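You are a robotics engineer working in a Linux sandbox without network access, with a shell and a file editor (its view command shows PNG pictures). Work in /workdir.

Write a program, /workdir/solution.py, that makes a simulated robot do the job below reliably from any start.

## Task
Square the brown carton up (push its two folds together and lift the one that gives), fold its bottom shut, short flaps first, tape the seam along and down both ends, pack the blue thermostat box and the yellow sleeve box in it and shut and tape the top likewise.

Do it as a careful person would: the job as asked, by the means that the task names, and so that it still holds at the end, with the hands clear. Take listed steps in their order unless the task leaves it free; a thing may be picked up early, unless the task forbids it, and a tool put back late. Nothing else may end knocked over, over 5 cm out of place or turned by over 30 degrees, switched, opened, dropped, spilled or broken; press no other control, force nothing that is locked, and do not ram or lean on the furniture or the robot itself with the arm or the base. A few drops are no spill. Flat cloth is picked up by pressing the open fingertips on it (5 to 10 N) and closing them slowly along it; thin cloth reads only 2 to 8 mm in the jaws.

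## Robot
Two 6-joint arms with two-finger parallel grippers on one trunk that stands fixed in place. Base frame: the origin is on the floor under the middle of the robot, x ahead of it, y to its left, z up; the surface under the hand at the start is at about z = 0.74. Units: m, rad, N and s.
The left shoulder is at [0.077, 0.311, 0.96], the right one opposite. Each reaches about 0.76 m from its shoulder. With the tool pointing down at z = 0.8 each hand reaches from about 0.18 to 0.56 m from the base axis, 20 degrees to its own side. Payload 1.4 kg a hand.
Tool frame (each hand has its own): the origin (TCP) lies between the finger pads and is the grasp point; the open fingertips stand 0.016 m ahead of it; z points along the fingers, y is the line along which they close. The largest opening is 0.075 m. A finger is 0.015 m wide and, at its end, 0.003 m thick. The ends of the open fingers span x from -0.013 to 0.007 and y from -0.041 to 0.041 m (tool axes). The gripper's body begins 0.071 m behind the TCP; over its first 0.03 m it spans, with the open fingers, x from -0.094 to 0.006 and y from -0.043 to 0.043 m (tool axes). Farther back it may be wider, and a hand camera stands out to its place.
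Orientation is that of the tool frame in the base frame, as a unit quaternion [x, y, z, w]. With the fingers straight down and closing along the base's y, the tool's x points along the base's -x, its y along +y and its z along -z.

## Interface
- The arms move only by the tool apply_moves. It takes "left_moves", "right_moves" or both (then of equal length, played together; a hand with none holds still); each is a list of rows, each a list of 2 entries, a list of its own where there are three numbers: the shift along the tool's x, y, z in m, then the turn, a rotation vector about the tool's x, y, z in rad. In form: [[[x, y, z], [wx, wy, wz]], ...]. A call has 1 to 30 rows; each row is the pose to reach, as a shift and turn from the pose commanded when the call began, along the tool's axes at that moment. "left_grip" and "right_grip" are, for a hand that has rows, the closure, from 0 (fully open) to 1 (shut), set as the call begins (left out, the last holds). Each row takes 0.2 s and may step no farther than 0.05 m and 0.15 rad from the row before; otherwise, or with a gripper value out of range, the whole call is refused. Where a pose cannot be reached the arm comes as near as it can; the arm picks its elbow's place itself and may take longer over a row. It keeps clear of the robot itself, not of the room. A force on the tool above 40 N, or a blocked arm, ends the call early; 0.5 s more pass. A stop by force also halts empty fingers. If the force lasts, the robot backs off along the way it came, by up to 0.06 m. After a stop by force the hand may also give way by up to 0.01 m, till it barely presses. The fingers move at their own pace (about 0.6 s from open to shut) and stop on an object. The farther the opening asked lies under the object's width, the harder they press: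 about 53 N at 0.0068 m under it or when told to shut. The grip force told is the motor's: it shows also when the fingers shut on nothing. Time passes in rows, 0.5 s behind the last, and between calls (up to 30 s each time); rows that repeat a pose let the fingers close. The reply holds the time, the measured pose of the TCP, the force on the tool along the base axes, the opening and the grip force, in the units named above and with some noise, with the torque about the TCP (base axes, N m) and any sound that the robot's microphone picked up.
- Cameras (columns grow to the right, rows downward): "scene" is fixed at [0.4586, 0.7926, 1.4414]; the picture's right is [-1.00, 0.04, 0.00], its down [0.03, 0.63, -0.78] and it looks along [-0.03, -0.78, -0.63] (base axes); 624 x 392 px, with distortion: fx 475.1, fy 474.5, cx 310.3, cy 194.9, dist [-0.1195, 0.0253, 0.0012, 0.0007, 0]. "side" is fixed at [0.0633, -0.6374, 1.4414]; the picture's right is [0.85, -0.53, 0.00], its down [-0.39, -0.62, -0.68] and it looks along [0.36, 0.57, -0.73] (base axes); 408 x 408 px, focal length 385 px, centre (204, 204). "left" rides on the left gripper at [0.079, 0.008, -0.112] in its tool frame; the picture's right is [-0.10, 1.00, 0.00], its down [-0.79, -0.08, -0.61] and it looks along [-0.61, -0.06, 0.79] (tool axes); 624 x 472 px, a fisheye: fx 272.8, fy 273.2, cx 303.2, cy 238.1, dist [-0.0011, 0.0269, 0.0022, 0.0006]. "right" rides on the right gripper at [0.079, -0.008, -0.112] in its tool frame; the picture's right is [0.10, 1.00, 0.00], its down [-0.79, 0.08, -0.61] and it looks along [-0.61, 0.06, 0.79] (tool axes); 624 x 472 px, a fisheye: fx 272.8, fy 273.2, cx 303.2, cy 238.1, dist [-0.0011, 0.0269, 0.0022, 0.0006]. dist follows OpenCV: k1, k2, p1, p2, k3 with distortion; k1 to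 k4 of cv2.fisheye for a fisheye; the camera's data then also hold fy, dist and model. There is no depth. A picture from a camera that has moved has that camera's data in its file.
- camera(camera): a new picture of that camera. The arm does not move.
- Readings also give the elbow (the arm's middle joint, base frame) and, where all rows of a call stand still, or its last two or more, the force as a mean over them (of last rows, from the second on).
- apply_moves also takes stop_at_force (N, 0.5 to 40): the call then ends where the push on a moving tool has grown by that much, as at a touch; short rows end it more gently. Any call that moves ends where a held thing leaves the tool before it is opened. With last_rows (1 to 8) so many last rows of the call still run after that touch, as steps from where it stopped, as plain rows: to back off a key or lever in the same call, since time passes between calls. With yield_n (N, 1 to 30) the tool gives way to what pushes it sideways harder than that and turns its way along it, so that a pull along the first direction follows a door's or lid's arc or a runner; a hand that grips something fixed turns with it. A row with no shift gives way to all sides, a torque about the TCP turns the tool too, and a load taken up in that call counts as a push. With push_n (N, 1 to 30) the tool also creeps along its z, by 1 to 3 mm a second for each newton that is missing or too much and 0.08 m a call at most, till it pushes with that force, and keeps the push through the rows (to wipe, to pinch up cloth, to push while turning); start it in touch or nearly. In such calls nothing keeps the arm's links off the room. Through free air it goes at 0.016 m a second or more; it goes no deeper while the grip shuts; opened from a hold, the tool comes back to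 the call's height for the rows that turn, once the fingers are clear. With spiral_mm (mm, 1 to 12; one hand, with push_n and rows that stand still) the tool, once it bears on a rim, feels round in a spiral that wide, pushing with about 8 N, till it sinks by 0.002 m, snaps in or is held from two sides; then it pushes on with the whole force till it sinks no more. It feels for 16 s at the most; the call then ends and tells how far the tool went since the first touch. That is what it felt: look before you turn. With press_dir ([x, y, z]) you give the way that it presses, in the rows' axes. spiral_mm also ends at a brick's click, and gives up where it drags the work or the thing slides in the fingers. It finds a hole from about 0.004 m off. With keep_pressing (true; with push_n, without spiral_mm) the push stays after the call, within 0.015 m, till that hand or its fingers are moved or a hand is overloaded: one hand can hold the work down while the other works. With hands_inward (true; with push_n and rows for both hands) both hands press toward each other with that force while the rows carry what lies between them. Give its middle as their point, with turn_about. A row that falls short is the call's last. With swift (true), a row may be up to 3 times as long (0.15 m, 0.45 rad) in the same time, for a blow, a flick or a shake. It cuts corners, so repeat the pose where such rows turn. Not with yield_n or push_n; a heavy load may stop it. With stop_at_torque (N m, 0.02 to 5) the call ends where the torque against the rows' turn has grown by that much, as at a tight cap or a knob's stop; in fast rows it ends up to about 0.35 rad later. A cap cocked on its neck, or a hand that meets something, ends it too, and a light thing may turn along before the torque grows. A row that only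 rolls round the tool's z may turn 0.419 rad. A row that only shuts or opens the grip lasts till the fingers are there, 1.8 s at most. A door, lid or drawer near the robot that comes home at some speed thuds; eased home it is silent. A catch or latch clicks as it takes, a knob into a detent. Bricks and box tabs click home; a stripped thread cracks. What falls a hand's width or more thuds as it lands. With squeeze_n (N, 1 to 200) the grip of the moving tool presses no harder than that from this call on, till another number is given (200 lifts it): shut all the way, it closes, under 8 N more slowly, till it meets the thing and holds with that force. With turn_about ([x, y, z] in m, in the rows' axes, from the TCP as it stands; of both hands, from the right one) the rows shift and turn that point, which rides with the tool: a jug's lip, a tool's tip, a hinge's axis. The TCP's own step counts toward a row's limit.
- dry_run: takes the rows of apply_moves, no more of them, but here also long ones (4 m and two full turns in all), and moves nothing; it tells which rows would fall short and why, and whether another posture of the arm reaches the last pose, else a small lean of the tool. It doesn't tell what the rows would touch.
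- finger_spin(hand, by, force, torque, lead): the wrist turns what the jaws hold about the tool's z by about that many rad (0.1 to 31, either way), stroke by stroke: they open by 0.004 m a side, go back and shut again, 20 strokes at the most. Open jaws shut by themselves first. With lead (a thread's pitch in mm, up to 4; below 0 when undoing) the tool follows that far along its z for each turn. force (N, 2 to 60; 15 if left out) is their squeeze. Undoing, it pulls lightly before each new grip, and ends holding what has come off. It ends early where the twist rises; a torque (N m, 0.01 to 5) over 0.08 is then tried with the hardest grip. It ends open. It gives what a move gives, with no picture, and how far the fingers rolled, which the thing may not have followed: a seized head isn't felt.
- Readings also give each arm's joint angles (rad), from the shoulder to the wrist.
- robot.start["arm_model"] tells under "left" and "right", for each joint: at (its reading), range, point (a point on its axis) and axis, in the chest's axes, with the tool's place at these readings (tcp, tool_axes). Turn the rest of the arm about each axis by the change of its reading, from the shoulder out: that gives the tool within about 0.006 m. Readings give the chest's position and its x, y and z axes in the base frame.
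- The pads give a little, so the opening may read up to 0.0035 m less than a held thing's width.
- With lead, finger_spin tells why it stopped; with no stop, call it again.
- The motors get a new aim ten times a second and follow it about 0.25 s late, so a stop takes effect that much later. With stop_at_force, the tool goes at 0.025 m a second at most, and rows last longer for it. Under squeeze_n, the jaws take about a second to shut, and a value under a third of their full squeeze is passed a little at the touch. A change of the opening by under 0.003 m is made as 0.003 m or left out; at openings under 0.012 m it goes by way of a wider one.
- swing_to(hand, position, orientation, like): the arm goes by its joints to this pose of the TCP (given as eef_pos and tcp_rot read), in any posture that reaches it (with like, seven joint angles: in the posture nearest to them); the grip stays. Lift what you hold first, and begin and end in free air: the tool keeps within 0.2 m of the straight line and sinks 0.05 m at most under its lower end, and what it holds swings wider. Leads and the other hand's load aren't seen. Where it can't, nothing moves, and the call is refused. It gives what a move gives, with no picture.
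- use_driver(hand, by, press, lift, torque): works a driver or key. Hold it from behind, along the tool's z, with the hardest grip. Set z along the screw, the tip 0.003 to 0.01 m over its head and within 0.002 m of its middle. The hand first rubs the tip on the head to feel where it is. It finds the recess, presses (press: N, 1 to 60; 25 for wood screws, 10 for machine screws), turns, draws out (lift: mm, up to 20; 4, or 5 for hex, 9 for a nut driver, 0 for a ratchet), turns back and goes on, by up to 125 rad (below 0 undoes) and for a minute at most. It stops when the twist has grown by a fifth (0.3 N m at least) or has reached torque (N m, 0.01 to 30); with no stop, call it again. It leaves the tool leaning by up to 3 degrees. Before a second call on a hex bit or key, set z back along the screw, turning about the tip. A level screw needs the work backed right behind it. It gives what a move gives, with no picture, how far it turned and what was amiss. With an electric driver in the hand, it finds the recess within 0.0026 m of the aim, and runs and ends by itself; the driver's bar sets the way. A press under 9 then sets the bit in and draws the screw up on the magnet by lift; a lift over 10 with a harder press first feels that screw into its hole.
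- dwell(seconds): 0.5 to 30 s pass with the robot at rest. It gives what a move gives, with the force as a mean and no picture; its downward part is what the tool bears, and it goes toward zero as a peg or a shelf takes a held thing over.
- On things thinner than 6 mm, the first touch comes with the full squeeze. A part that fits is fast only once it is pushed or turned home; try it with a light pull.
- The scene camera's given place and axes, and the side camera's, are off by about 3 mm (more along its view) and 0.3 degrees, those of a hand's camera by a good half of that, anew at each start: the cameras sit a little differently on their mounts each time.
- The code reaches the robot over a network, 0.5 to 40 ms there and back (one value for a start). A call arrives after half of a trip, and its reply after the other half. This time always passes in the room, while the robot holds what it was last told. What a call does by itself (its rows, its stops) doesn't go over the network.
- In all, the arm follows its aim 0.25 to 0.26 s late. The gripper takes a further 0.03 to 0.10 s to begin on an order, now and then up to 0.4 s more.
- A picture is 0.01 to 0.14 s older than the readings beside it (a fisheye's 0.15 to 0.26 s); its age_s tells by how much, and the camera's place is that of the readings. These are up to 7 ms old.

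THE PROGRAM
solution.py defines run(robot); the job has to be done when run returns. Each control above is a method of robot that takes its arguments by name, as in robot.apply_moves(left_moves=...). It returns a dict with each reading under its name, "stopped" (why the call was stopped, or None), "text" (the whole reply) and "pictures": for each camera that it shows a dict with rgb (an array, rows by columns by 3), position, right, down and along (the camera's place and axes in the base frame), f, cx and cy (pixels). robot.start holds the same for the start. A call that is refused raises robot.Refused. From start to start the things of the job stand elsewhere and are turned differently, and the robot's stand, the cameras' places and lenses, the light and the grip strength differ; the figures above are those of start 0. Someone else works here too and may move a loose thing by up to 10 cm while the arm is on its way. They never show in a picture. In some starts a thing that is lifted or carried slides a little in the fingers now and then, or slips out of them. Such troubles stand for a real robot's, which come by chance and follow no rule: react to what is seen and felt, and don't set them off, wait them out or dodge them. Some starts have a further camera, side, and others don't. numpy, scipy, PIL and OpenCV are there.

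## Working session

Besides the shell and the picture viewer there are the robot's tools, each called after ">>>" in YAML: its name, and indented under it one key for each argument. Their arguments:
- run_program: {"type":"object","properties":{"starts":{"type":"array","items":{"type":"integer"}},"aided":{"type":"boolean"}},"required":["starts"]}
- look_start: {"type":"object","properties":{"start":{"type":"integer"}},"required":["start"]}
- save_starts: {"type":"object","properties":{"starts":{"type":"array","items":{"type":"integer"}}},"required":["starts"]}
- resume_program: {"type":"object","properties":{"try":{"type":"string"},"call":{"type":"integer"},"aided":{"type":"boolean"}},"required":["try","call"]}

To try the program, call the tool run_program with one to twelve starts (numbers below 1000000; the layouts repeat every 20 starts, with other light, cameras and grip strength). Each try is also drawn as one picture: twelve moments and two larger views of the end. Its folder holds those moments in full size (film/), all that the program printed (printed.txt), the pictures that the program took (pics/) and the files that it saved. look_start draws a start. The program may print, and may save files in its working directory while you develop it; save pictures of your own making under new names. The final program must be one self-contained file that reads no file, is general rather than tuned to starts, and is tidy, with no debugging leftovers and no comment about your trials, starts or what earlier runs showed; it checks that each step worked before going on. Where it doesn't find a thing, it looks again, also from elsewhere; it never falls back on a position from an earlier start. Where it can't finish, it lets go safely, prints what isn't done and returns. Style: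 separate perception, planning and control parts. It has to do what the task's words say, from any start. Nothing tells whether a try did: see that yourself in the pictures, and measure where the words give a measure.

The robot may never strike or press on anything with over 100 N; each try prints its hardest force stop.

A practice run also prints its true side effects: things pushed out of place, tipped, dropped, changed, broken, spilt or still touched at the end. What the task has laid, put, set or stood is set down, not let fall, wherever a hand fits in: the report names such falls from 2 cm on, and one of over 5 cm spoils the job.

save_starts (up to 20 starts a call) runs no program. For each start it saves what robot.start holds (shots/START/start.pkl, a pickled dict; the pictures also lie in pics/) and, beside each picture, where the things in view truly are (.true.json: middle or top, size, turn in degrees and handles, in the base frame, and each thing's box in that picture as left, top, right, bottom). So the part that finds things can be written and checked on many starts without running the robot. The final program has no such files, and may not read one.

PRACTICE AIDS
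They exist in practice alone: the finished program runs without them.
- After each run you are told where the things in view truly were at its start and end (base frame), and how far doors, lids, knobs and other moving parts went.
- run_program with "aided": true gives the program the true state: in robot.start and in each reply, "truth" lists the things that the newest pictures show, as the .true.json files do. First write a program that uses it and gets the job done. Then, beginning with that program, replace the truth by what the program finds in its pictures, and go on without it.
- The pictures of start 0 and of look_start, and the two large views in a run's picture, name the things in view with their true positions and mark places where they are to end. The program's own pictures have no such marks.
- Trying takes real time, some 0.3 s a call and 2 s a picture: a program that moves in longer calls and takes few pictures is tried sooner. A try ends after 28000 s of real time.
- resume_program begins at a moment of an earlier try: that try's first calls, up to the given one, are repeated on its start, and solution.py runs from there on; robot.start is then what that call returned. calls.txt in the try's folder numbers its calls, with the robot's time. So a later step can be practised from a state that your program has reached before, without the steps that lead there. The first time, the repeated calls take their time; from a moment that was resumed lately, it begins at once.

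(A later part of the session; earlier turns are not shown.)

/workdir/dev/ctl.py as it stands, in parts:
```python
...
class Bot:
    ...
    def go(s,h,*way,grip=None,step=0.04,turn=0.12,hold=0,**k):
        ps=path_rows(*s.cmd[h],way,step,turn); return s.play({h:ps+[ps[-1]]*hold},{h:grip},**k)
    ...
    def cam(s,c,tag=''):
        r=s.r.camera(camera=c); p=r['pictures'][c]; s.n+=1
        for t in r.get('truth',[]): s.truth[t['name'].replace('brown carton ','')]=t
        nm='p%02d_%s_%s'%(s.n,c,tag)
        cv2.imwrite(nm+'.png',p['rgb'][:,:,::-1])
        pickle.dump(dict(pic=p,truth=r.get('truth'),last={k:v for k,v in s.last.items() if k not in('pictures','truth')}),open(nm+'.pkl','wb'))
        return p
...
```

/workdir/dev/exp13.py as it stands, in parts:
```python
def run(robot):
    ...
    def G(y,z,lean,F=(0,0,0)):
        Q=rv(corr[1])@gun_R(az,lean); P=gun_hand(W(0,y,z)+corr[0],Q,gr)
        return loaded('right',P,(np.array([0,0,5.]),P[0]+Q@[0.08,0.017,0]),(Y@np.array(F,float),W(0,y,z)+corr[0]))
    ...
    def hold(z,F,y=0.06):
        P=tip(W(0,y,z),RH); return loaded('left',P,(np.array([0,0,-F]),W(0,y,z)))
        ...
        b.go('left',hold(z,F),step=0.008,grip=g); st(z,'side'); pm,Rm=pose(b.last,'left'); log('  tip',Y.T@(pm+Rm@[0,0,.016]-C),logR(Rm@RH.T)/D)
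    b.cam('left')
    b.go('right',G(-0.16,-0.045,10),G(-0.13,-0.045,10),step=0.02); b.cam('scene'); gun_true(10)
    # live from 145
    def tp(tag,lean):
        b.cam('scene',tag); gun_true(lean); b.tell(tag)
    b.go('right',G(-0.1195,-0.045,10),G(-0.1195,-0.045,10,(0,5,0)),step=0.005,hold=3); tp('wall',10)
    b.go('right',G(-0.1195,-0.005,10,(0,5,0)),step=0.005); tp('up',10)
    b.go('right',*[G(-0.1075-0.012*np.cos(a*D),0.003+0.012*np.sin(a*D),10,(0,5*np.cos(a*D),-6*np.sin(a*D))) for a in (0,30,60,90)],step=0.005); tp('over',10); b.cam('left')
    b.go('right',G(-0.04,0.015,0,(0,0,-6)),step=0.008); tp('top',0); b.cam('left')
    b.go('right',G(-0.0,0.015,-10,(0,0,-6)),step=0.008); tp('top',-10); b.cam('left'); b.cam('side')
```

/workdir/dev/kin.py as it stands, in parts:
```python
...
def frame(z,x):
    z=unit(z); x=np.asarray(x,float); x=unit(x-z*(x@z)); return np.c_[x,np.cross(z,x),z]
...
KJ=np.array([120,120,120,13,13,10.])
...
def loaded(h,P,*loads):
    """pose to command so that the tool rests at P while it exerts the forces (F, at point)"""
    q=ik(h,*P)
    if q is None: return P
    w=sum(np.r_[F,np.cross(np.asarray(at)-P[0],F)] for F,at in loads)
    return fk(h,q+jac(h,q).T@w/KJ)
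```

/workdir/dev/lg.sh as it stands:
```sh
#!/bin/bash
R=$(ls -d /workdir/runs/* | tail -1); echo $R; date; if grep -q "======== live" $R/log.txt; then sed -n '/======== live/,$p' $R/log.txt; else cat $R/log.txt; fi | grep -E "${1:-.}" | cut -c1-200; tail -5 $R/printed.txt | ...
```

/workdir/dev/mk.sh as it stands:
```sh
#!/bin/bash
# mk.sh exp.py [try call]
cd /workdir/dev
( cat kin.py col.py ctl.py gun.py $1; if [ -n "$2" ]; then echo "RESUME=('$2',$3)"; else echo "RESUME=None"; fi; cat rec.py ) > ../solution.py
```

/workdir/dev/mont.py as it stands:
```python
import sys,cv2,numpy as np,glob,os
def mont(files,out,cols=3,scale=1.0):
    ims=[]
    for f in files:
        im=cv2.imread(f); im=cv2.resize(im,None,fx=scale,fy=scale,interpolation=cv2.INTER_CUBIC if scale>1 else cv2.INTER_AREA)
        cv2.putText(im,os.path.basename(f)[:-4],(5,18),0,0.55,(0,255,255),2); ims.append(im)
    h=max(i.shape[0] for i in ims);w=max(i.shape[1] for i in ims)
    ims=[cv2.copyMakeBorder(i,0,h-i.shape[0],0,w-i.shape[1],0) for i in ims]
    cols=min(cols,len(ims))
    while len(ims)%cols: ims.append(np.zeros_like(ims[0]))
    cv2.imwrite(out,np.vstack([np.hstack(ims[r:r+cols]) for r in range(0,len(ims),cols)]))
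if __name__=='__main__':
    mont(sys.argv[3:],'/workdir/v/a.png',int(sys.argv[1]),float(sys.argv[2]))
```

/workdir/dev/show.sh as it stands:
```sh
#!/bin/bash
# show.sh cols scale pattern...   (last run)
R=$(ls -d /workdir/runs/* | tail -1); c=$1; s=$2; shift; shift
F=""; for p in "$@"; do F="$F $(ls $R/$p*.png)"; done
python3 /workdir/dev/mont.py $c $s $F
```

>>> resume_program:
  try: "028_start19"
  call: 145
  aided: true

```text
start 19: the program ran to its end; ended at 268 s after 14 calls; force stops 0; side effects: carton back bottom is still touched; carton front bottom is still touched; tape gun is still touched; picture: runs/029_start19/film.png
truly, at the start (base frame, m): brown carton middle [0.4, -0.152, 0.742], turned -87.0 degrees; blue thermostat box middle [0.406, 0.105, 0.76], turned -89.0 degrees; brown carton inside top [0.356, -0.154, 0.818], turned -87.0 degrees; yellow sleeve box middle [0.52, 0.207, 0.76], turned -124.0 degrees; brown carton left bottom flap middle [0.314, -0.127, 0.748], turned to 0.0 degrees (shut 90.0, open 0.0); brown carton front bottom flap middle [0.312, -0.157, 0.742], turned to 0.0 degrees (shut 90.0, open 0.0); brown carton left wall middle [0.399, -0.122, 0.748], turned to 2.0 degrees (shut 90.0, open 0.0); brown carton back bottom flap middle [0.32, -0.306, 0.751], turned to 0.0 degrees (shut 90.0, open 0.0); brown carton left top flap middle [0.484, -0.118, 0.748], turned to 0.0 degrees (shut 90.0, open 0.0); brown carton back wall middle [0.408, -0.302, 0.751], turned to 178.0 degrees (shut 90.0, open 0.0); brown carton front top flap middle [0.489, -0.147, 0.742], turned to 0.0 degrees (shut 90.0, open 0.0); brown carton right bottom flap middle [0.325, -0.336, 0.744], turned to -0.0 degrees (shut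 90.0, open 0.0); brown carton right wall middle [0.41, -0.332, 0.744], turned to 2.0 degrees (shut 90.0, open 0.0); brown carton back top flap middle [0.497, -0.297, 0.751], turned to 0.0 degrees (shut 90.0, open 0.0)
truly, at the end (base frame, m): brown carton middle [0.308, -0.058, 0.866], turned -88.0 degrees; blue thermostat box middle [0.28, 0.238, 0.76], turned 1.0 degrees; brown carton inside top [0.385, -0.056, 0.911], turned -88.0 degrees; yellow sleeve box middle [0.52, 0.207, 0.76], turned -124.0 degrees; brown carton left bottom flap middle [0.382, 0.01, 0.905], turned to 101.9 degrees (shut 90.0, open 0.0); brown carton front bottom flap middle [0.347, -0.057, 0.917], turned to 90.6 degrees (shut 90.0, open 0.0); red tape gun middle [0.375, -0.194, 1.01], turned -125.0 degrees; brown carton back bottom flap middle [0.424, -0.061, 0.919], turned to 86.6 degrees (shut 90.0, open 0.0); brown carton left wall middle [0.382, 0.048, 0.866], turned to 87.4 degrees (shut 90.0, open 0.0); brown carton back wall middle [0.462, -0.06, 0.866], turned to 92.6 degrees (shut 90.0, open 0.0); brown carton right bottom flap middle [0.389, -0.129, 0.905], turned to 102.2 degrees (shut 90.0, open 0.0); brown carton left top flap middle [0.382, 0.048, 0.781], turned to -1.0 degrees (shut 90.0, open 0.0); brown carton right wall middle [0.389, -0.166, 0.866], turned to 87.4 degrees (shut 90.0, open 0.0); brown carton front top flap middle [0.309, -0.058, 0.778], turned to 0.8 degrees (shut 90.0, open 0.0); brown carton back top flap middle [0.462, -0.06, 0.778], turned to 1.0 degrees (shut 90.0, open 0.0); brown carton right top flap middle [0.389, -0.165, 0.782], turned to 0.6 degrees (shut 90.0, open 0.0)
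truly, parts that move: brown carton left bottom flap turns from 90 (shut) to 0 (open) degrees: 0 at the start, 0 to 101.9 on the way, 101.9 at the end; brown carton front bottom flap turns from 90 (shut) to 0 (open) degrees: 0 at the start, 0 to 90.6 on the way, 90.6 at the end; brown carton left wall turns from 90 (shut) to 0 (open) degrees: 2 at the start, 2 to 87.4 on the way, 87.4 at the end; brown carton back bottom flap turns from 90 (shut) to 0 (open) degrees: 0 at the start, 0 to 86.6 on the way, 86.6 at the end; brown carton left top flap turns from 90 (shut) to 0 (open) degrees: 0 at the start, -1 to 0 on the way, -1 at the end; brown carton back wall turns from 90 (shut) to 0 (open) degrees: 178 at the start, 92.6 to 178 on the way, 92.6 at the end; brown carton front top flap turns from 90 (shut) to 0 (open) degrees: 0 at the start, -0.1 to 0.8 on the way, 0.8 at the end; brown carton right bottom flap turns from 90 (shut) to 0 (open) degrees: -0 at the start, -0 to 102.2 on the way, 102.2 at the end
```

```bash
cd /workdir/dev; ./lg.sh | tail -32; ./show.sh 3 0.8 p65 p67 p68 p70 p72 p73
```

```text
/workdir/runs/029_start19
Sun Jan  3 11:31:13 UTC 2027
======== live from call 145
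  roller [ 0.0045 -0.132  -0.0464] tilt [ 0.185  -0.6844  0.255 ]
 r [146] t=259.8 p [ 0.3807 -0.1789  1.082 ] err [  0.9 -16.1 -34.9] [-10.1   5.6  -5.1] F [-1.4, -6.2, -3.1] w 0.0218
   TEXT ['heard: rip']
  roller [ 0.0037 -0.122  -0.0444] tilt [ 0.185  -0.6844  0.255 ]
# [147] wall carton [0.308, -0.059, 0.866] -89.0 90 | bbf=87 btf=1 bw=93 fbf=91 ftf=0 lbf=102 ltf=-1 lw=87 rbf=102 rtf=1 rw=87
 r [148] t=262.0 p [ 0.3818 -0.1786  1.1194] err [  3.3 -14.8 -37.2] [-10.2   5.6  -5.2] F [2.5, -4.7, -8.7] w 0.0218
   TEXT ['heard: rip']
  roller [ 0.0047 -0.123  -0.0068] tilt [-0.5865 -0.6935  0.2517]
# [149] up carton [0.308, -0.059, 0.866] -89.0 90 | bbf=87 btf=1 bw=93 fbf=91 ftf=0 lbf=102 ltf=-1 lw=87 rbf=102 rtf=1 rw=87
 r [150] t=265.1 p [ 0.3792 -0.1707  1.1048] err [ -1.6   2.8 -17.2] [-0.8  2.5  0.6] F [2.0, -0.1, -2.2] w 0.0218
   TEXT ['heard: rip']
  roller [-0.0159 -0.1268 -0.0176] tilt [-4.615   4.3845 -1.6637]
# [151] over carton [0.309, -0.058, 0.866] -88.0 90 | bbf=87 btf=1 bw=93 fbf=91 ftf=1 lbf=102 ltf=-1 lw=87 rbf=102 rtf=1 rw=87
 r [153] t=266.7 p [ 0.3788 -0.1568  1.087 ] err [ -2.1 -14.6 -26.9] [-10.1   4.2  -2.3] F [-0.8, -7.8, -3.1] w 0.0218
  roller [-0.0252 -0.1198 -0.0332] tilt [-15.9018   6.8136  -1.3088]
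# [154] top carton [0.309, -0.058, 0.866] -88.0 90 | bbf=87 btf=1 bw=93 fbf=91 ftf=1 lbf=102 ltf=-1 lw=87 rbf=102 rtf=1 rw=87
 r [156] t=267.7 p [ 0.3774 -0.1611  1.0646] err [ -4.4 -24.3 -34.8] [-16.    5.9  -3.9] F [-0.7, -7.9, -1.5] w 0.0221
  roller [-0.0386 -0.1187 -0.0535] tilt [-24.0817  10.0109  -0.0602]
# [157] top carton [0.308, -0.058, 0.866] -88.0 90 | bbf=87 btf=1 bw=93 fbf=91 ftf=1 lbf=102 ltf=-1 lw=87 rbf=102 rtf=1 rw=87
```

View /workdir/v/a.png

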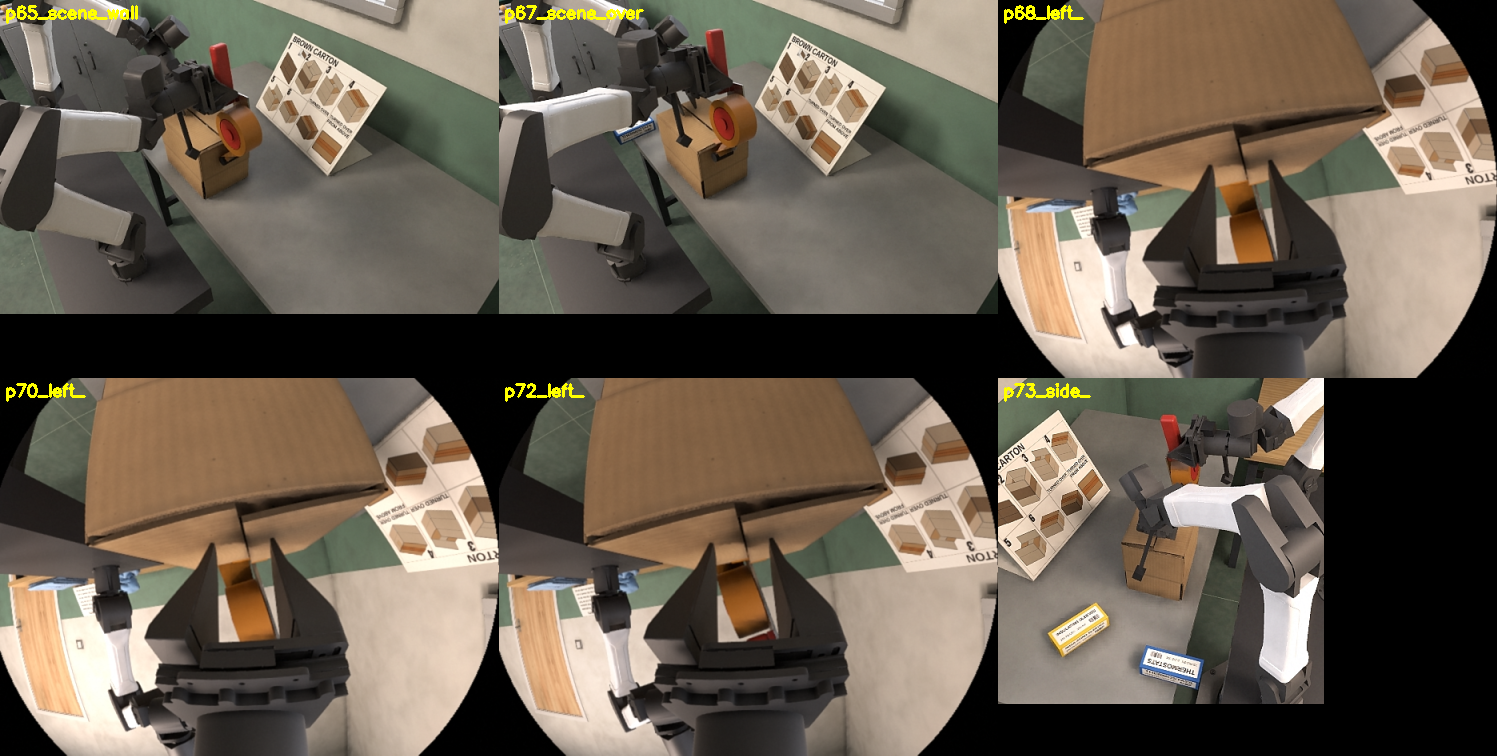

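```bash
cd /workdir/dev; cat > crop.sh <<'EOF'
#!/bin/bash
# crop.sh cols scale x0 y0 x1 y1 prefixes
R=$(ls -d /workdir/runs/* | tail -1)
python3 - "$R" "$@" <<'PY'
import sys,glob,cv2,numpy as np
R=sys.argv[1]; c=int(sys.argv[2]); s=float(sys.argv[3]); x0,y0,x1,y1=map(int,sys.argv[4:8])
ims=[]
for p in sys.argv[8:]:
    for f in sorted(glob.glob(f'{R}/{p}*.png')):
        im=cv2.resize(cv2.imread(f)[y0:y1,x0:x1],None,fx=s,fy=s,interpolation=cv2.INTER_CUBIC); cv2.putText(im,f.split('/')[-1][:-4],(4,16),0,.5,(0,255,255),1); ims.append(im)
while len(ims)%c: ims.append(ims[0]*0)
cv2.imwrite('/workdir/v/a.png',np.vstack([np.hstack(ims[i:i+c]) for i in range(0,len(ims),c)]))
PY
EOF
chmod +x crop.sh; ./crop.sh 3 3 200 110 345 255 p64 p65 p66 p67 p69 p71
```

```text
(no output)
```

View /workdir/v/a.png

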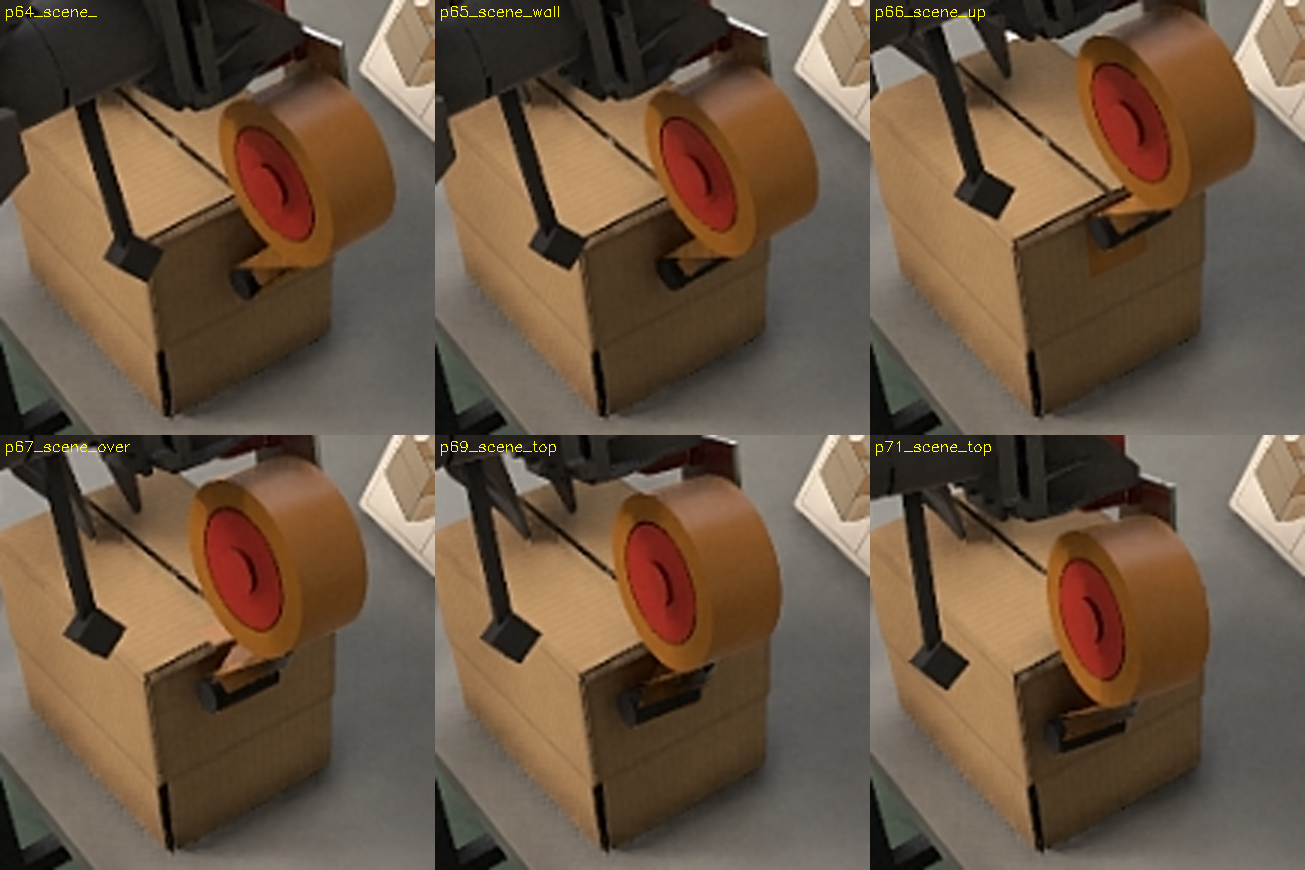

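```bash
cd /workdir/dev; python3 - <<'EOF'
s=open('exp13.py').read()
i=s.index("    b.go('right',*[G(-0.1075-0.012")
s=s[:i]+'''    b.go('right',G(-0.1195,0.010,10,(0,3,0)),G(-0.113,0.024,10,(0,2,0)),step=0.005); tp('over',10); b.cam('left')
    b.go('right',G(-0.095,0.024,10),step=0.005); tp('over',10)
    b.go('right',G(-0.09,0.015,10,(0,1,-4)),step=0.005); tp('down',10); b.cam('left')
    b.go('right',G(-0.04,0.015,0,(0,1,-4)),step=0.008); tp('top',0); b.cam('left')
    b.go('right',G(-0.0,0.015,-10,(0,1,-4)),step=0.008); tp('top',-10); b.cam('left'); b.cam('side')
'''
open('exp13.py','w').write(s)
EOF
./mk.sh exp13.py 029_start19 149; python3 mock.py 19 | sed -n '/live/,$p' | grep -v roller| cut -c1-150
```

```text
======== live from call 149
```

>>> resume_program:
  try: "029_start19"
  call: 149
  aided: true

```text
start 19: the program ran to its end; ended at 270 s after 15 calls; force stops 0; side effects: carton front bottom is still touched; tape gun is still touched; picture: runs/030_start19/film.png
truly, at the start (base frame, m): brown carton middle [0.4, -0.152, 0.742], turned -87.0 degrees; blue thermostat box middle [0.406, 0.105, 0.76], turned -89.0 degrees; brown carton inside top [0.356, -0.154, 0.818], turned -87.0 degrees; yellow sleeve box middle [0.52, 0.207, 0.76], turned -124.0 degrees; brown carton left bottom flap middle [0.314, -0.127, 0.748], turned to 0.0 degrees (shut 90.0, open 0.0); brown carton front bottom flap middle [0.312, -0.157, 0.742], turned to 0.0 degrees (shut 90.0, open 0.0); brown carton left wall middle [0.399, -0.122, 0.748], turned to 2.0 degrees (shut 90.0, open 0.0); brown carton back bottom flap middle [0.32, -0.306, 0.751], turned to 0.0 degrees (shut 90.0, open 0.0); brown carton left top flap middle [0.484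, -0.118, 0.748], turned to 0.0 degrees (shut 90.0, open 0.0); brown carton back wall middle [0.408, -0.302, 0.751], turned to 178.0 degrees (shut 90.0, open 0.0); brown carton front top flap middle [0.489, -0.147, 0.742], turned to 0.0 degrees (shut 90.0, open 0.0); brown carton right bottom flap middle [0.325, -0.336, 0.744], turned to -0.0 degrees (shut 90.0, open 0.0); brown carton right wall middle [0.41, -0.332, 0.744], turned to 2.0 degrees (shut 90.0, open 0.0); brown carton back top flap middle [0.497, -0.297, 0.751], turned to 0.0 degrees (shut 90.0, open 0.0)
truly, at the end (base frame, m): brown carton middle [0.308, -0.059, 0.866], turned -88.0 degrees; blue thermostat box middle [0.28, 0.238, 0.76], turned 1.0 degrees; brown carton inside top [0.385, -0.056, 0.911], turned -88.0 degrees; yellow sleeve box middle [0.52, 0.207, 0.76], turned -124.0 degrees; brown carton left bottom flap middle [0.382, 0.01, 0.903], turned to 104.9 degrees (shut 90.0, open 0.0); brown carton front bottom flap middle [0.347, -0.058, 0.917], turned to 90.7 degrees (shut 90.0, open 0.0); red tape gun middle [0.393, -0.137, 1.059], turned 81.0 degrees; brown carton back bottom flap middle [0.424, -0.062, 0.917], turned to 90.4 degrees (shut 90.0, open 0.0); brown carton left wall middle [0.383, 0.047, 0.866], turned to 87.5 degrees (shut 90.0, open 0.0); brown carton back wall middle [0.462, -0.061, 0.866], turned to 92.5 degrees (shut 90.0, open 0.0); brown carton right bottom flap middle [0.389, -0.129, 0.905], turned to 102.2 degrees (shut 90.0, open 0.0); brown carton left top flap middle [0.383, 0.048, 0.782], turned to -1.0 degrees (shut 90.0, open 0.0); brown carton right wall middle [0.388, -0.167, 0.866], turned to 87.5 degrees (shut 90.0, open 0.0); brown carton front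 top flap middle [0.309, -0.059, 0.778], turned to 0.4 degrees (shut 90.0, open 0.0); brown carton back top flap middle [0.461, -0.061, 0.778], turned to 1.2 degrees (shut 90.0, open 0.0); brown carton right top flap middle [0.388, -0.166, 0.782], turned to 0.6 degrees (shut 90.0, open 0.0)
truly, parts that move: brown carton left bottom flap turns from 90 (shut) to 0 (open) degrees: 0 at the start, 0 to 104.9 on the way, 104.9 at the end; brown carton front bottom flap turns from 90 (shut) to 0 (open) degrees: 0 at the start, 0 to 90.7 on the way, 90.7 at the end; brown carton left wall turns from 90 (shut) to 0 (open) degrees: 2 at the start, 2 to 87.5 on the way, 87.5 at the end; brown carton back bottom flap turns from 90 (shut) to 0 (open) degrees: 0 at the start, 0 to 90.4 on the way, 90.4 at the end; brown carton left top flap turns from 90 (shut) to 0 (open) degrees: 0 at the start, -1 to 0 on the way, -1 at the end; brown carton back wall turns from 90 (shut) to 0 (open) degrees: 178 at the start, 92.5 to 178 on the way, 92.5 at the end; brown carton front top flap turns from 90 (shut) to 0 (open) degrees: 0 at the start, 0 to 0.4 on the way, 0.4 at the end; brown carton right bottom flap turns from 90 (shut) to 0 (open) degrees: -0 at the start, -0 to 102.2 on the way, 102.2 at the end
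```

```bash
cd /workdir/dev; ./lg.sh | tail -32; ./crop.sh 3 3 200 100 345 245 p67 p69 p70 p72 p74
```

```text
/workdir/runs/030_start19
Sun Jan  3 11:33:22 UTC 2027
======== live from call 149
  roller [ 0.0047 -0.123  -0.0068] tilt [-0.5865 -0.6935  0.2517]
# [149] up carton [0.308, -0.059, 0.866] -89.0 90 | bbf=87 btf=1 bw=93 fbf=91 ftf=0 lbf=102 ltf=-1 lw=87 rbf=102 rtf=1 rw=87
 r [150] t=264.5 p [ 0.3818 -0.166   1.1561] err [  2.    4.  -19.1] [-1.8  2.5  0. ] F [-1.5, -2.2, -6.8] w 0.0218
  roller [ 0.0127 -0.0939  0.0316] tilt [ 3.7898 -2.9482  1.1246]
# [151] over carton [0.309, -0.059, 0.866] -88.0 90 | bbf=87 btf=1 bw=92 fbf=91 ftf=0 lbf=102 ltf=-1 lw=88 rbf=102 rtf=1 rw=88
 r [153] t=265.7 p [ 0.3812 -0.1563  1.1482] err [  0.7   3.8 -19.3] [-1.7  2.7  0.4] F [-1.3, -4.2, -7.9] w 0.0218
  roller [ 0.0043 -0.096   0.0236] tilt [ 0.185  -0.6844  0.255 ]
# [154] over carton [0.309, -0.059, 0.866] -88.0 90 | bbf=87 btf=1 bw=92 fbf=91 ftf=0 lbf=102 ltf=-1 lw=88 rbf=102 rtf=1 rw=88
 r [155] t=267.7 p [ 0.3804 -0.1497  1.1366] err [-0.2  1.3 -0.6] [ 0.1 -0.5 -0.1] F [-1.1, -0.2, 4.6] w 0.0218
   TEXT ['heard: rip']
  roller [ 0.0059 -0.0906  0.0135] tilt [-0.0227 -1.2617  0.467 ]
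# [156] down carton [0.308, -0.059, 0.866] -88.0 90 | bbf=90 btf=1 bw=92 fbf=91 ftf=0 lbf=103 ltf=-1 lw=88 rbf=102 rtf=1 rw=88
 r [158] t=268.7 p [ 0.3819 -0.1361  1.1339] err [0.8 0.6 3.4] [ 1.5 -1.6 -0.3] F [-0.9, 0.4, -1.1] w 0.0218
   TEXT ['heard: rip']
  roller [ 0.0102 -0.0426  0.0136] tilt [ 0.6634 -2.1268  0.3902]
# [159] top carton [0.308, -0.059, 0.866] -88.0 90 | bbf=90 btf=1 bw=92 fbf=91 ftf=0 lbf=105 ltf=-1 lw=88 rbf=102 rtf=1 rw=88
 r [161] t=269.7 p [ 0.3829 -0.1285  1.1242] err [0.8 2.3 6.5] [ 2.8 -1.8 -0.5] F [-1.1, -0.4, 4.0] w 0.0218
   TEXT ['heard: rip']
  roller [ 0.0122 -0.      0.0139] tilt [ 1.5315 -2.4031  0.0139]
# [162] top carton [0.308, -0.059, 0.866] -88.0 90 | bbf=90 btf=1 bw=92 fbf=91 ftf=0 lbf=105 ltf=-1 lw=88 rbf=102 rtf=1 rw=88
```

View /workdir/v/a.png

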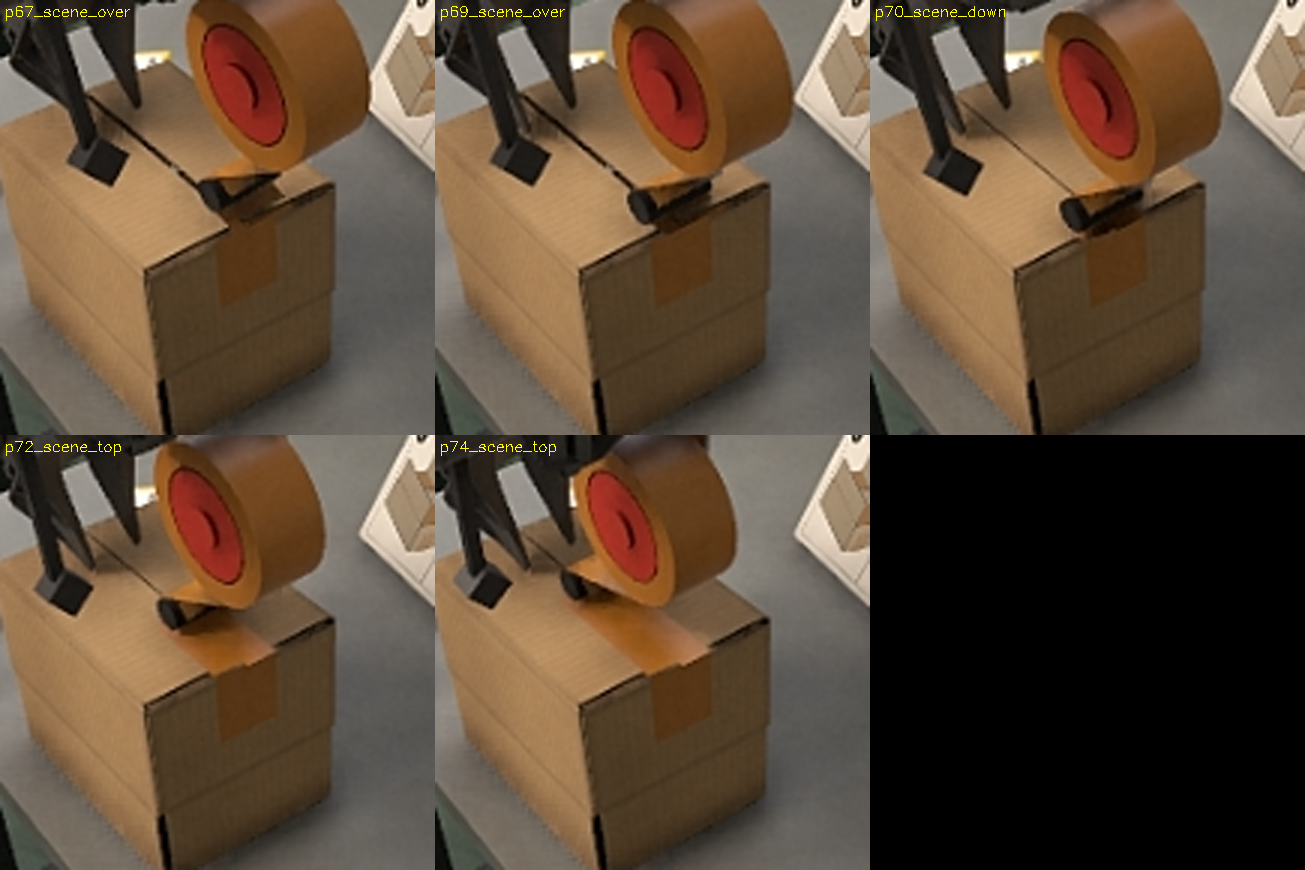

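```bash
cd /workdir/dev
cp exp13.py exp14.py; cat >> exp14.py <<'EOF'
    # live from 164
    b.go('left',hold(0.02,0),hold(0.05,0,0.10),hold(0.03,0,0.25),step=0.02); tp('leftoff',-10)
    RV=frame([0.3,-1,-0.35],[0,0,-1])
    b.go('left',(W(-0.09,0.24,-0.0),RV)); b.cam('left')
    b.go('right',G(0.05,0.015,15,(0,0,-3)),G(0.095,0.015,42,(0,0,-3)),step=0.008,turn=0.05); tp('end',42); b.cam('left')
    b.go('right',G(0.102,0.015,42,(0,0,-1)),G(0.112,0.018,42),G(0.125,0.012,42),G(0.127,-0.005,42),step=0.004); tp('round',42); b.cam('left')
    for y,z in ((0.121,-0.01),(0.118,-0.02),(0.114,-0.035),(0.108,-0.05)):
        b.go('right',G(y,z,42),step=0.004); tp('down',42); b.cam('left')
EOF
./mk.sh exp14.py 030_start19 164; python3 mock.py 19 | sed -n '/live/,$p' | grep -v roller| cut -c1-150
```

```text
======== live from call 164
```

>>> resume_program:
  try: "030_start19"
  call: 164
  aided: true

```text
start 19: the program ran to its end; ended at 293 s after 23 calls; force stops 0; side effects: tape gun is still touched; picture: runs/031_start19/film.png
truly, at the start (base frame, m): brown carton middle [0.4, -0.152, 0.742], turned -87.0 degrees; blue thermostat box middle [0.406, 0.105, 0.76], turned -89.0 degrees; brown carton inside top [0.356, -0.154, 0.818], turned -87.0 degrees; yellow sleeve box middle [0.52, 0.207, 0.76], turned -124.0 degrees; brown carton left bottom flap middle [0.314, -0.127, 0.748], turned to 0.0 degrees (shut 90.0, open 0.0); brown carton front bottom flap middle [0.312, -0.157, 0.742], turned to 0.0 degrees (shut 90.0, open 0.0); brown carton left wall middle [0.399, -0.122, 0.748], turned to 2.0 degrees (shut 90.0, open 0.0); brown carton back bottom flap middle [0.32, -0.306, 0.751], turned to 0.0 degrees (shut 90.0, open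 0.0); brown carton left top flap middle [0.484, -0.118, 0.748], turned to 0.0 degrees (shut 90.0, open 0.0); brown carton back wall middle [0.408, -0.302, 0.751], turned to 178.0 degrees (shut 90.0, open 0.0); brown carton front top flap middle [0.489, -0.147, 0.742], turned to 0.0 degrees (shut 90.0, open 0.0); brown carton right bottom flap middle [0.325, -0.336, 0.744], turned to -0.0 degrees (shut 90.0, open 0.0); brown carton right wall middle [0.41, -0.332, 0.744], turned to 2.0 degrees (shut 90.0, open 0.0); brown carton back top flap middle [0.497, -0.297, 0.751], turned to 0.0 degrees (shut 90.0, open 0.0)
truly, at the end (base frame, m): brown carton middle [0.308, -0.062, 0.866], turned -88.0 degrees; blue thermostat box middle [0.28, 0.238, 0.76], turned 1.0 degrees; brown carton inside top [0.385, -0.059, 0.911], turned -88.0 degrees; yellow sleeve box middle [0.52, 0.207, 0.76], turned -124.0 degrees; red tape gun middle [0.383, 0.116, 1.014], turned -86.0 degrees; brown carton left wall middle [0.382, 0.044, 0.866], turned to 87.5 degrees (shut 90.0, open 0.0); brown carton left bottom flap middle [0.382, 0.007, 0.903], turned to 104.9 degrees (shut 90.0, open 0.0); brown carton left top flap middle [0.382, 0.045, 0.782], turned to -1.0 degrees (shut 90.0, open 0.0); brown carton front bottom flap middle [0.347, -0.061, 0.917], turned to 90.7 degrees (shut 90.0, open 0.0); brown carton back bottom flap middle [0.424, -0.065, 0.917], turned to 90.3 degrees (shut 90.0, open 0.0); brown carton front top flap middle [0.309, -0.062, 0.778], turned to 0.4 degrees (shut 90.0, open 0.0); brown carton back wall middle [0.462, -0.063, 0.866], turned to 92.5 degrees (shut 90.0, open 0.0); brown carton right bottom flap middle [0.389, -0.132, 0.905], turned to 102.2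 degrees (shut 90.0, open 0.0); brown carton right wall middle [0.389, -0.169, 0.866], turned to 87.5 degrees (shut 90.0, open 0.0); brown carton right top flap middle [0.389, -0.169, 0.782], turned to 0.6 degrees (shut 90.0, open 0.0)
truly, parts that move: brown carton left bottom flap turns from 90 (shut) to 0 (open) degrees: 0 at the start, 0 to 105.1 on the way, 104.9 at the end; brown carton front bottom flap turns from 90 (shut) to 0 (open) degrees: 0 at the start, 0 to 90.7 on the way, 90.7 at the end; brown carton left wall turns from 90 (shut) to 0 (open) degrees: 2 at the start, 2 to 87.5 on the way, 87.5 at the end; brown carton back bottom flap turns from 90 (shut) to 0 (open) degrees: 0 at the start, 0 to 90.4 on the way, 90.3 at the end; brown carton left top flap turns from 90 (shut) to 0 (open) degrees: 0 at the start, -1 to 0 on the way, -1 at the end; brown carton back wall turns from 90 (shut) to 0 (open) degrees: 178 at the start, 92.5 to 178 on the way, 92.5 at the end; brown carton front top flap turns from 90 (shut) to 0 (open) degrees: 0 at the start, 0 to 0.4 on the way, 0.4 at the end; brown carton right bottom flap turns from 90 (shut) to 0 (open) degrees: -0 at the start, -0 to 102.2 on the way, 102.2 at the end
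```

```bash
cd /workdir/dev; ./lg.sh | tail -42; ./crop.sh 3 1 100 0 540 380 p78 p80 p82 p84 p88 p90
```

```text
/workdir/runs/031_start19
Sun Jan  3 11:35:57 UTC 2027
======== live from call 164
 l [165] t=274.5 p [0.3807 0.2016 0.9598] err [3.4 0.4 2. ] [0.8 0.3 0.6] F [-5.0, -1.0, -1.4] w 0.0378
  roller [0.0108 0.     0.0139] tilt [ 1.5319 -1.8009  0.0105]
# [166] leftoff carton [0.308, -0.059, 0.866] -88.0 90 | bbf=90 btf=1 bw=92 fbf=91 ftf=0 lbf=105 ltf=-1 lw=88 rbf=102 rtf=1 rw=88
 l [167] t=276.0 p [0.2908 0.1763 0.9187] err [ 1.9 -1.5  2.2] [0.8 0.3 0.2] F [3.0, 1.8, 1.1] w 0.0378
 r [169] t=282.6 p [0.3731 0.1039 1.1122] err [ -0.9   1.1 -10.1] [-1.2  0.5  0.1] F [-0.1, -5.0, -1.5] w 0.0218
   TEXT ['heard: rip, rip, rip, rip']
 r [170] t=284.1 p [0.3727 0.1438 1.1036] err [ -0.3   2.6 -12.5] [ 0.4  0.5 -0.1] F [-1.3, -8.0, -3.5] w 0.0218
  roller [0.004  0.1015 0.0136] tilt [-1.6527 -0.4802  0.5717]
# [171] end carton [0.309, -0.059, 0.866] -88.0 90 | bbf=90 btf=1 bw=92 fbf=91 ftf=0 lbf=105 ltf=-1 lw=88 rbf=102 rtf=1 rw=88
 r [173] t=287.7 p [0.3722 0.1744 1.0925] err [  0.    2.1 -13.5] [ 0.6  0.5 -0.1] F [-0.1, -2.5, -2.1] w 0.0218
  roller [0.0061 0.1293 0.0041] tilt [-2.9831 -0.8732  1.0403]
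# [174] round carton [0.309, -0.059, 0.866] -88.0 90 | bbf=90 btf=1 bw=92 fbf=91 ftf=0 lbf=105 ltf=-1 lw=88 rbf=102 rtf=1 rw=88
 r [176] t=288.7 p [0.3728 0.1698 1.083 ] err [  0.4   3.3 -17.8] [-0.1  0.7 -0.4] F [1.5, 8.2, -4.5] w 0.0218
  roller [ 0.0049  0.1234 -0.0049] tilt [-3.8203 -0.8822  1.0266]
# [177] down carton [0.309, -0.059, 0.866] -88.0 90 | bbf=90 btf=1 bw=92 fbf=91 ftf=0 lbf=105 ltf=-1 lw=88 rbf=102 rtf=1 rw=88
 r [179] t=289.9 p [0.3725 0.1662 1.0736] err [ -0.    2.4 -17. ] [-0.1  0.6 -0.5] F [1.3, 6.0, -4.2] w 0.0218
  roller [ 0.0049  0.1223 -0.0149] tilt [-2.9831 -0.8732  1.0403]
# [180] down carton [0.309, -0.059, 0.866] -88.0 90 | bbf=90 btf=1 bw=92 fbf=91 ftf=0 lbf=105 ltf=-1 lw=88 rbf=102 rtf=1 rw=88
 r [182] t=291.2 p [0.3729 0.1629 1.0643] err [  0.1   2.6 -11.1] [ 1.2  0.3 -0.4] F [1.2, 2.7, -2.7] w 0.0218
  roller [ 0.0048  0.1195 -0.0244] tilt [-2.49   -0.8567  1.0339]
# [183] down carton [0.309, -0.059, 0.866] -88.0 90 | bbf=90 btf=1 bw=92 fbf=91 ftf=0 lbf=105 ltf=-1 lw=88 rbf=102 rtf=1 rw=88
 r [185] t=292.8 p [0.3721 0.1563 1.0519] err [-0.9  1.6 -8.2] [ 2.7 -0.  -0.5] F [0.3, 1.9, -1.1] w 0.0218
  roller [ 0.007   0.1177 -0.0407] tilt [-0.3313 -1.1873  1.5273]
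# [186] down carton [0.308, -0.062, 0.866] -88.0 90 | bbf=90 btf=1 bw=92 fbf=91 ftf=0 lbf=105 ltf=-1 lw=88 rbf=102 rtf=1 rw=88
```

View /workdir/v/a.png

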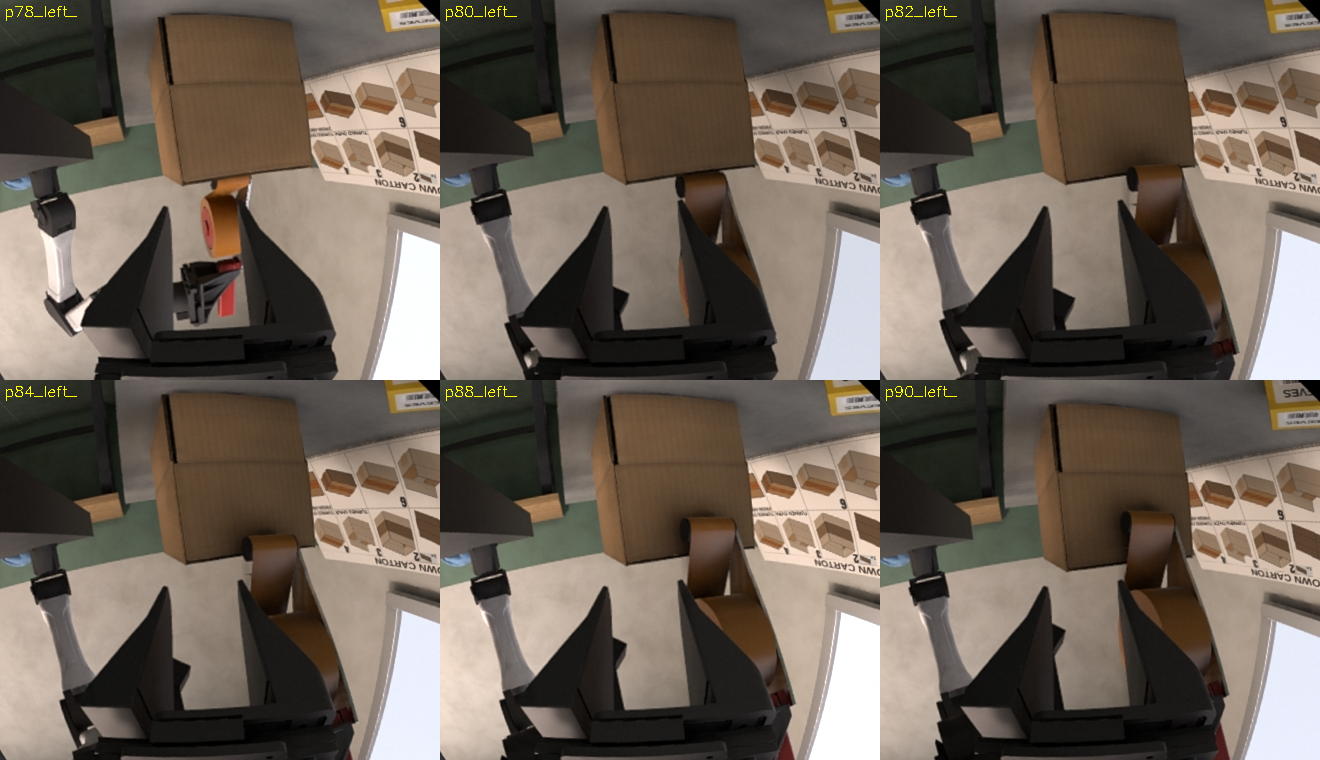

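```bash
cd /workdir/dev
cp exp14.py exp15.py; cat >> exp15.py <<'EOF'
    # live from 187
    b.go('left',(W(-0.13,0.26,-0.045),frame([0.7,-1,0.0],[0,0,-1])))
    for y,z,l in ((0.15,0.0,42),(0.17,0.04,42),(0.17,0.04,15),(0.17,0.04,-10),(0.17,0.11,-10),(0.2,0.11,10)):
        b.go('right',G(y,z,l),step=0.01,turn=0.06); tp('away',l); b.cam('left')
EOF
./mk.sh exp15.py 031_start19 187; python3 mock.py 19 | sed -n '/live/,$p' | grep -v roller| cut -c1-150
```

```text
======== live from call 187
LOW MARGIN left -1.919213097841243 [0.2687 0.1874 0.894 ] [-0.2003 -0.3374  3.0938 -0.6078  0.2993 -0.5703]
```

```bash
cd /workdir/dev; sed -i "s/(W(-0.13,0.26,-0.045),frame(\[0.7,-1,0.0\],\[0,0,-1\]))/(W(-0.07,0.27,-0.045),frame([0.5,-1,-0.3],[0,0,-1]))/" exp15.py; ./mk.sh exp15.py 031_start19 187; python3 mock.py 19 | sed -n '/live/,$p' | grep -v roller| cut -c1-150
```

```text
======== live from call 187
```

>>> resume_program:
  try: "031_start19"
  call: 187
  aided: true

```text
start 19: the program ran to its end; ended at 308 s after 19 calls; force stops 0; side effects: tape gun is still touched; picture: runs/032_start19/film.png
truly, at the start (base frame, m): brown carton middle [0.4, -0.152, 0.742], turned -87.0 degrees; blue thermostat box middle [0.406, 0.105, 0.76], turned -89.0 degrees; brown carton inside top [0.356, -0.154, 0.818], turned -87.0 degrees; yellow sleeve box middle [0.52, 0.207, 0.76], turned -124.0 degrees; brown carton left bottom flap middle [0.314, -0.127, 0.748], turned to 0.0 degrees (shut 90.0, open 0.0); brown carton front bottom flap middle [0.312, -0.157, 0.742], turned to 0.0 degrees (shut 90.0, open 0.0); brown carton left wall middle [0.399, -0.122, 0.748], turned to 2.0 degrees (shut 90.0, open 0.0); brown carton back bottom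 flap middle [0.32, -0.306, 0.751], turned to 0.0 degrees (shut 90.0, open 0.0); brown carton left top flap middle [0.484, -0.118, 0.748], turned to 0.0 degrees (shut 90.0, open 0.0); brown carton back wall middle [0.408, -0.302, 0.751], turned to 178.0 degrees (shut 90.0, open 0.0); brown carton front top flap middle [0.489, -0.147, 0.742], turned to 0.0 degrees (shut 90.0, open 0.0); brown carton right bottom flap middle [0.325, -0.336, 0.744], turned to -0.0 degrees (shut 90.0, open 0.0); brown carton right wall middle [0.41, -0.332, 0.744], turned to 2.0 degrees (shut 90.0, open 0.0); brown carton back top flap middle [0.497, -0.297, 0.751], turned to 0.0 degrees (shut 90.0, open 0.0)
truly, at the end (base frame, m): brown carton middle [0.308, -0.067, 0.866], turned -88.0 degrees; blue thermostat box middle [0.28, 0.238, 0.76], turned 1.0 degrees; brown carton inside top [0.385, -0.064, 0.911], turned -88.0 degrees; yellow sleeve box middle [0.52, 0.207, 0.76], turned -124.0 degrees; red tape gun middle [0.382, 0.115, 1.174], turned -76.0 degrees; brown carton left wall middle [0.381, 0.04, 0.866], turned to 87.5 degrees (shut 90.0, open 0.0); brown carton left top flap middle [0.381, 0.041, 0.782], turned to -1.0 degrees (shut 90.0, open 0.0); brown carton left bottom flap middle [0.381, 0.003, 0.903], turned to 104.8 degrees (shut 90.0, open 0.0); brown carton front bottom flap middle [0.346, -0.065, 0.917], turned to 90.7 degrees (shut 90.0, open 0.0); brown carton front top flap middle [0.308, -0.067, 0.778], turned to 0.4 degrees (shut 90.0, open 0.0); brown carton back bottom flap middle [0.424, -0.069, 0.917], turned to 90.3 degrees (shut 90.0, open 0.0); brown carton back wall middle [0.462, -0.067, 0.866], turned to 92.5 degrees (shut 90.0, open 0.0); brown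 carton back top flap middle [0.461, -0.067, 0.778], turned to 1.3 degrees (shut 90.0, open 0.0); brown carton right bottom flap middle [0.389, -0.136, 0.905], turned to 102.2 degrees (shut 90.0, open 0.0); brown carton right wall middle [0.389, -0.174, 0.866], turned to 87.5 degrees (shut 90.0, open 0.0); brown carton right top flap middle [0.389, -0.173, 0.782], turned to 0.6 degrees (shut 90.0, open 0.0)
truly, parts that move: brown carton left bottom flap turns from 90 (shut) to 0 (open) degrees: 0 at the start, 0 to 105.1 on the way, 104.8 at the end; brown carton front bottom flap turns from 90 (shut) to 0 (open) degrees: 0 at the start, 0 to 90.7 on the way, 90.7 at the end; brown carton left wall turns from 90 (shut) to 0 (open) degrees: 2 at the start, 2 to 87.5 on the way, 87.5 at the end; brown carton back bottom flap turns from 90 (shut) to 0 (open) degrees: 0 at the start, 0 to 90.4 on the way, 90.3 at the end; brown carton left top flap turns from 90 (shut) to 0 (open) degrees: 0 at the start, -1 to 0 on the way, -1 at the end; brown carton back wall turns from 90 (shut) to 0 (open) degrees: 178 at the start, 92.5 to 178 on the way, 92.5 at the end; brown carton front top flap turns from 90 (shut) to 0 (open) degrees: 0 at the start, 0 to 0.4 on the way, 0.4 at the end; brown carton right bottom flap turns from 90 (shut) to 0 (open) degrees: -0 at the start, -0 to 102.2 on the way, 102.2 at the end
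```

```bash
cd /workdir/dev; ./lg.sh 'TEXT|roller| r ' | tail -42; ./crop.sh 3 1 100 0 540 380 p92 p94 p96 p98 p100 p102
```

```text
/workdir/runs/032_start19
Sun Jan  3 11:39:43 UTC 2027
 r [189] t=296.9 p [0.3725 0.1979 1.0959] err [  1.    3.  -15.9] [ 1.2  0.3 -0.1] F [-2.0, -11.0, -4.8] w 0.0218
   TEXT ['heard: snap']
  roller [0.0076 0.1564 0.0046] tilt [-1.6521 -0.8475  1.0474]
 r [192] t=298.5 p [0.3702 0.2164 1.1385] err [ -0.5   3.1 -13.9] [ 1.3  0.3 -0.2] F [-2.4, -14.4, -6.8] w 0.0218
  roller [0.0065 0.1765 0.0467] tilt [-1.6515 -1.2146  1.5226]
 r [195] t=301.1 p [0.3734 0.1244 1.1598] err [  0.3   2.9 -17.2] [-1.9  0.9 -0.4] F [2.5, 9.3, -2.6] w 0.0218
  roller [0.0067 0.1645 0.0376] tilt [-2.3229 -2.2218  1.0255]
 r [198] t=303.5 p [0.3784 0.0397 1.1449] err [  0.4   3.4 -19.2] [-3.3  1.5 -0.4] F [1.0, 5.6, -5.7] w 0.0218
  roller [0.0087 0.1626 0.0297] tilt [-0.8794 -1.8008  0.0101]
 r [201] t=305.7 p [0.3771 0.0366 1.2141] err [  0.2   2.5 -20.2] [-3.4  1.5 -0.3] F [0.7, 1.6, -4.9] w 0.0218
  roller [0.0076 0.1596 0.0997] tilt [-0.8794 -1.8008  0.0101]
 r [204] t=308.3 p [0.3725 0.1363 1.2325] err [  0.2   5.  -15. ] [-1.   0.7  0.3] F [-2.2, -10.6, -9.2] w 0.0218
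  roller [0.0073 0.1981 0.1093] tilt [-0.586  -2.3829  0.8774]
```

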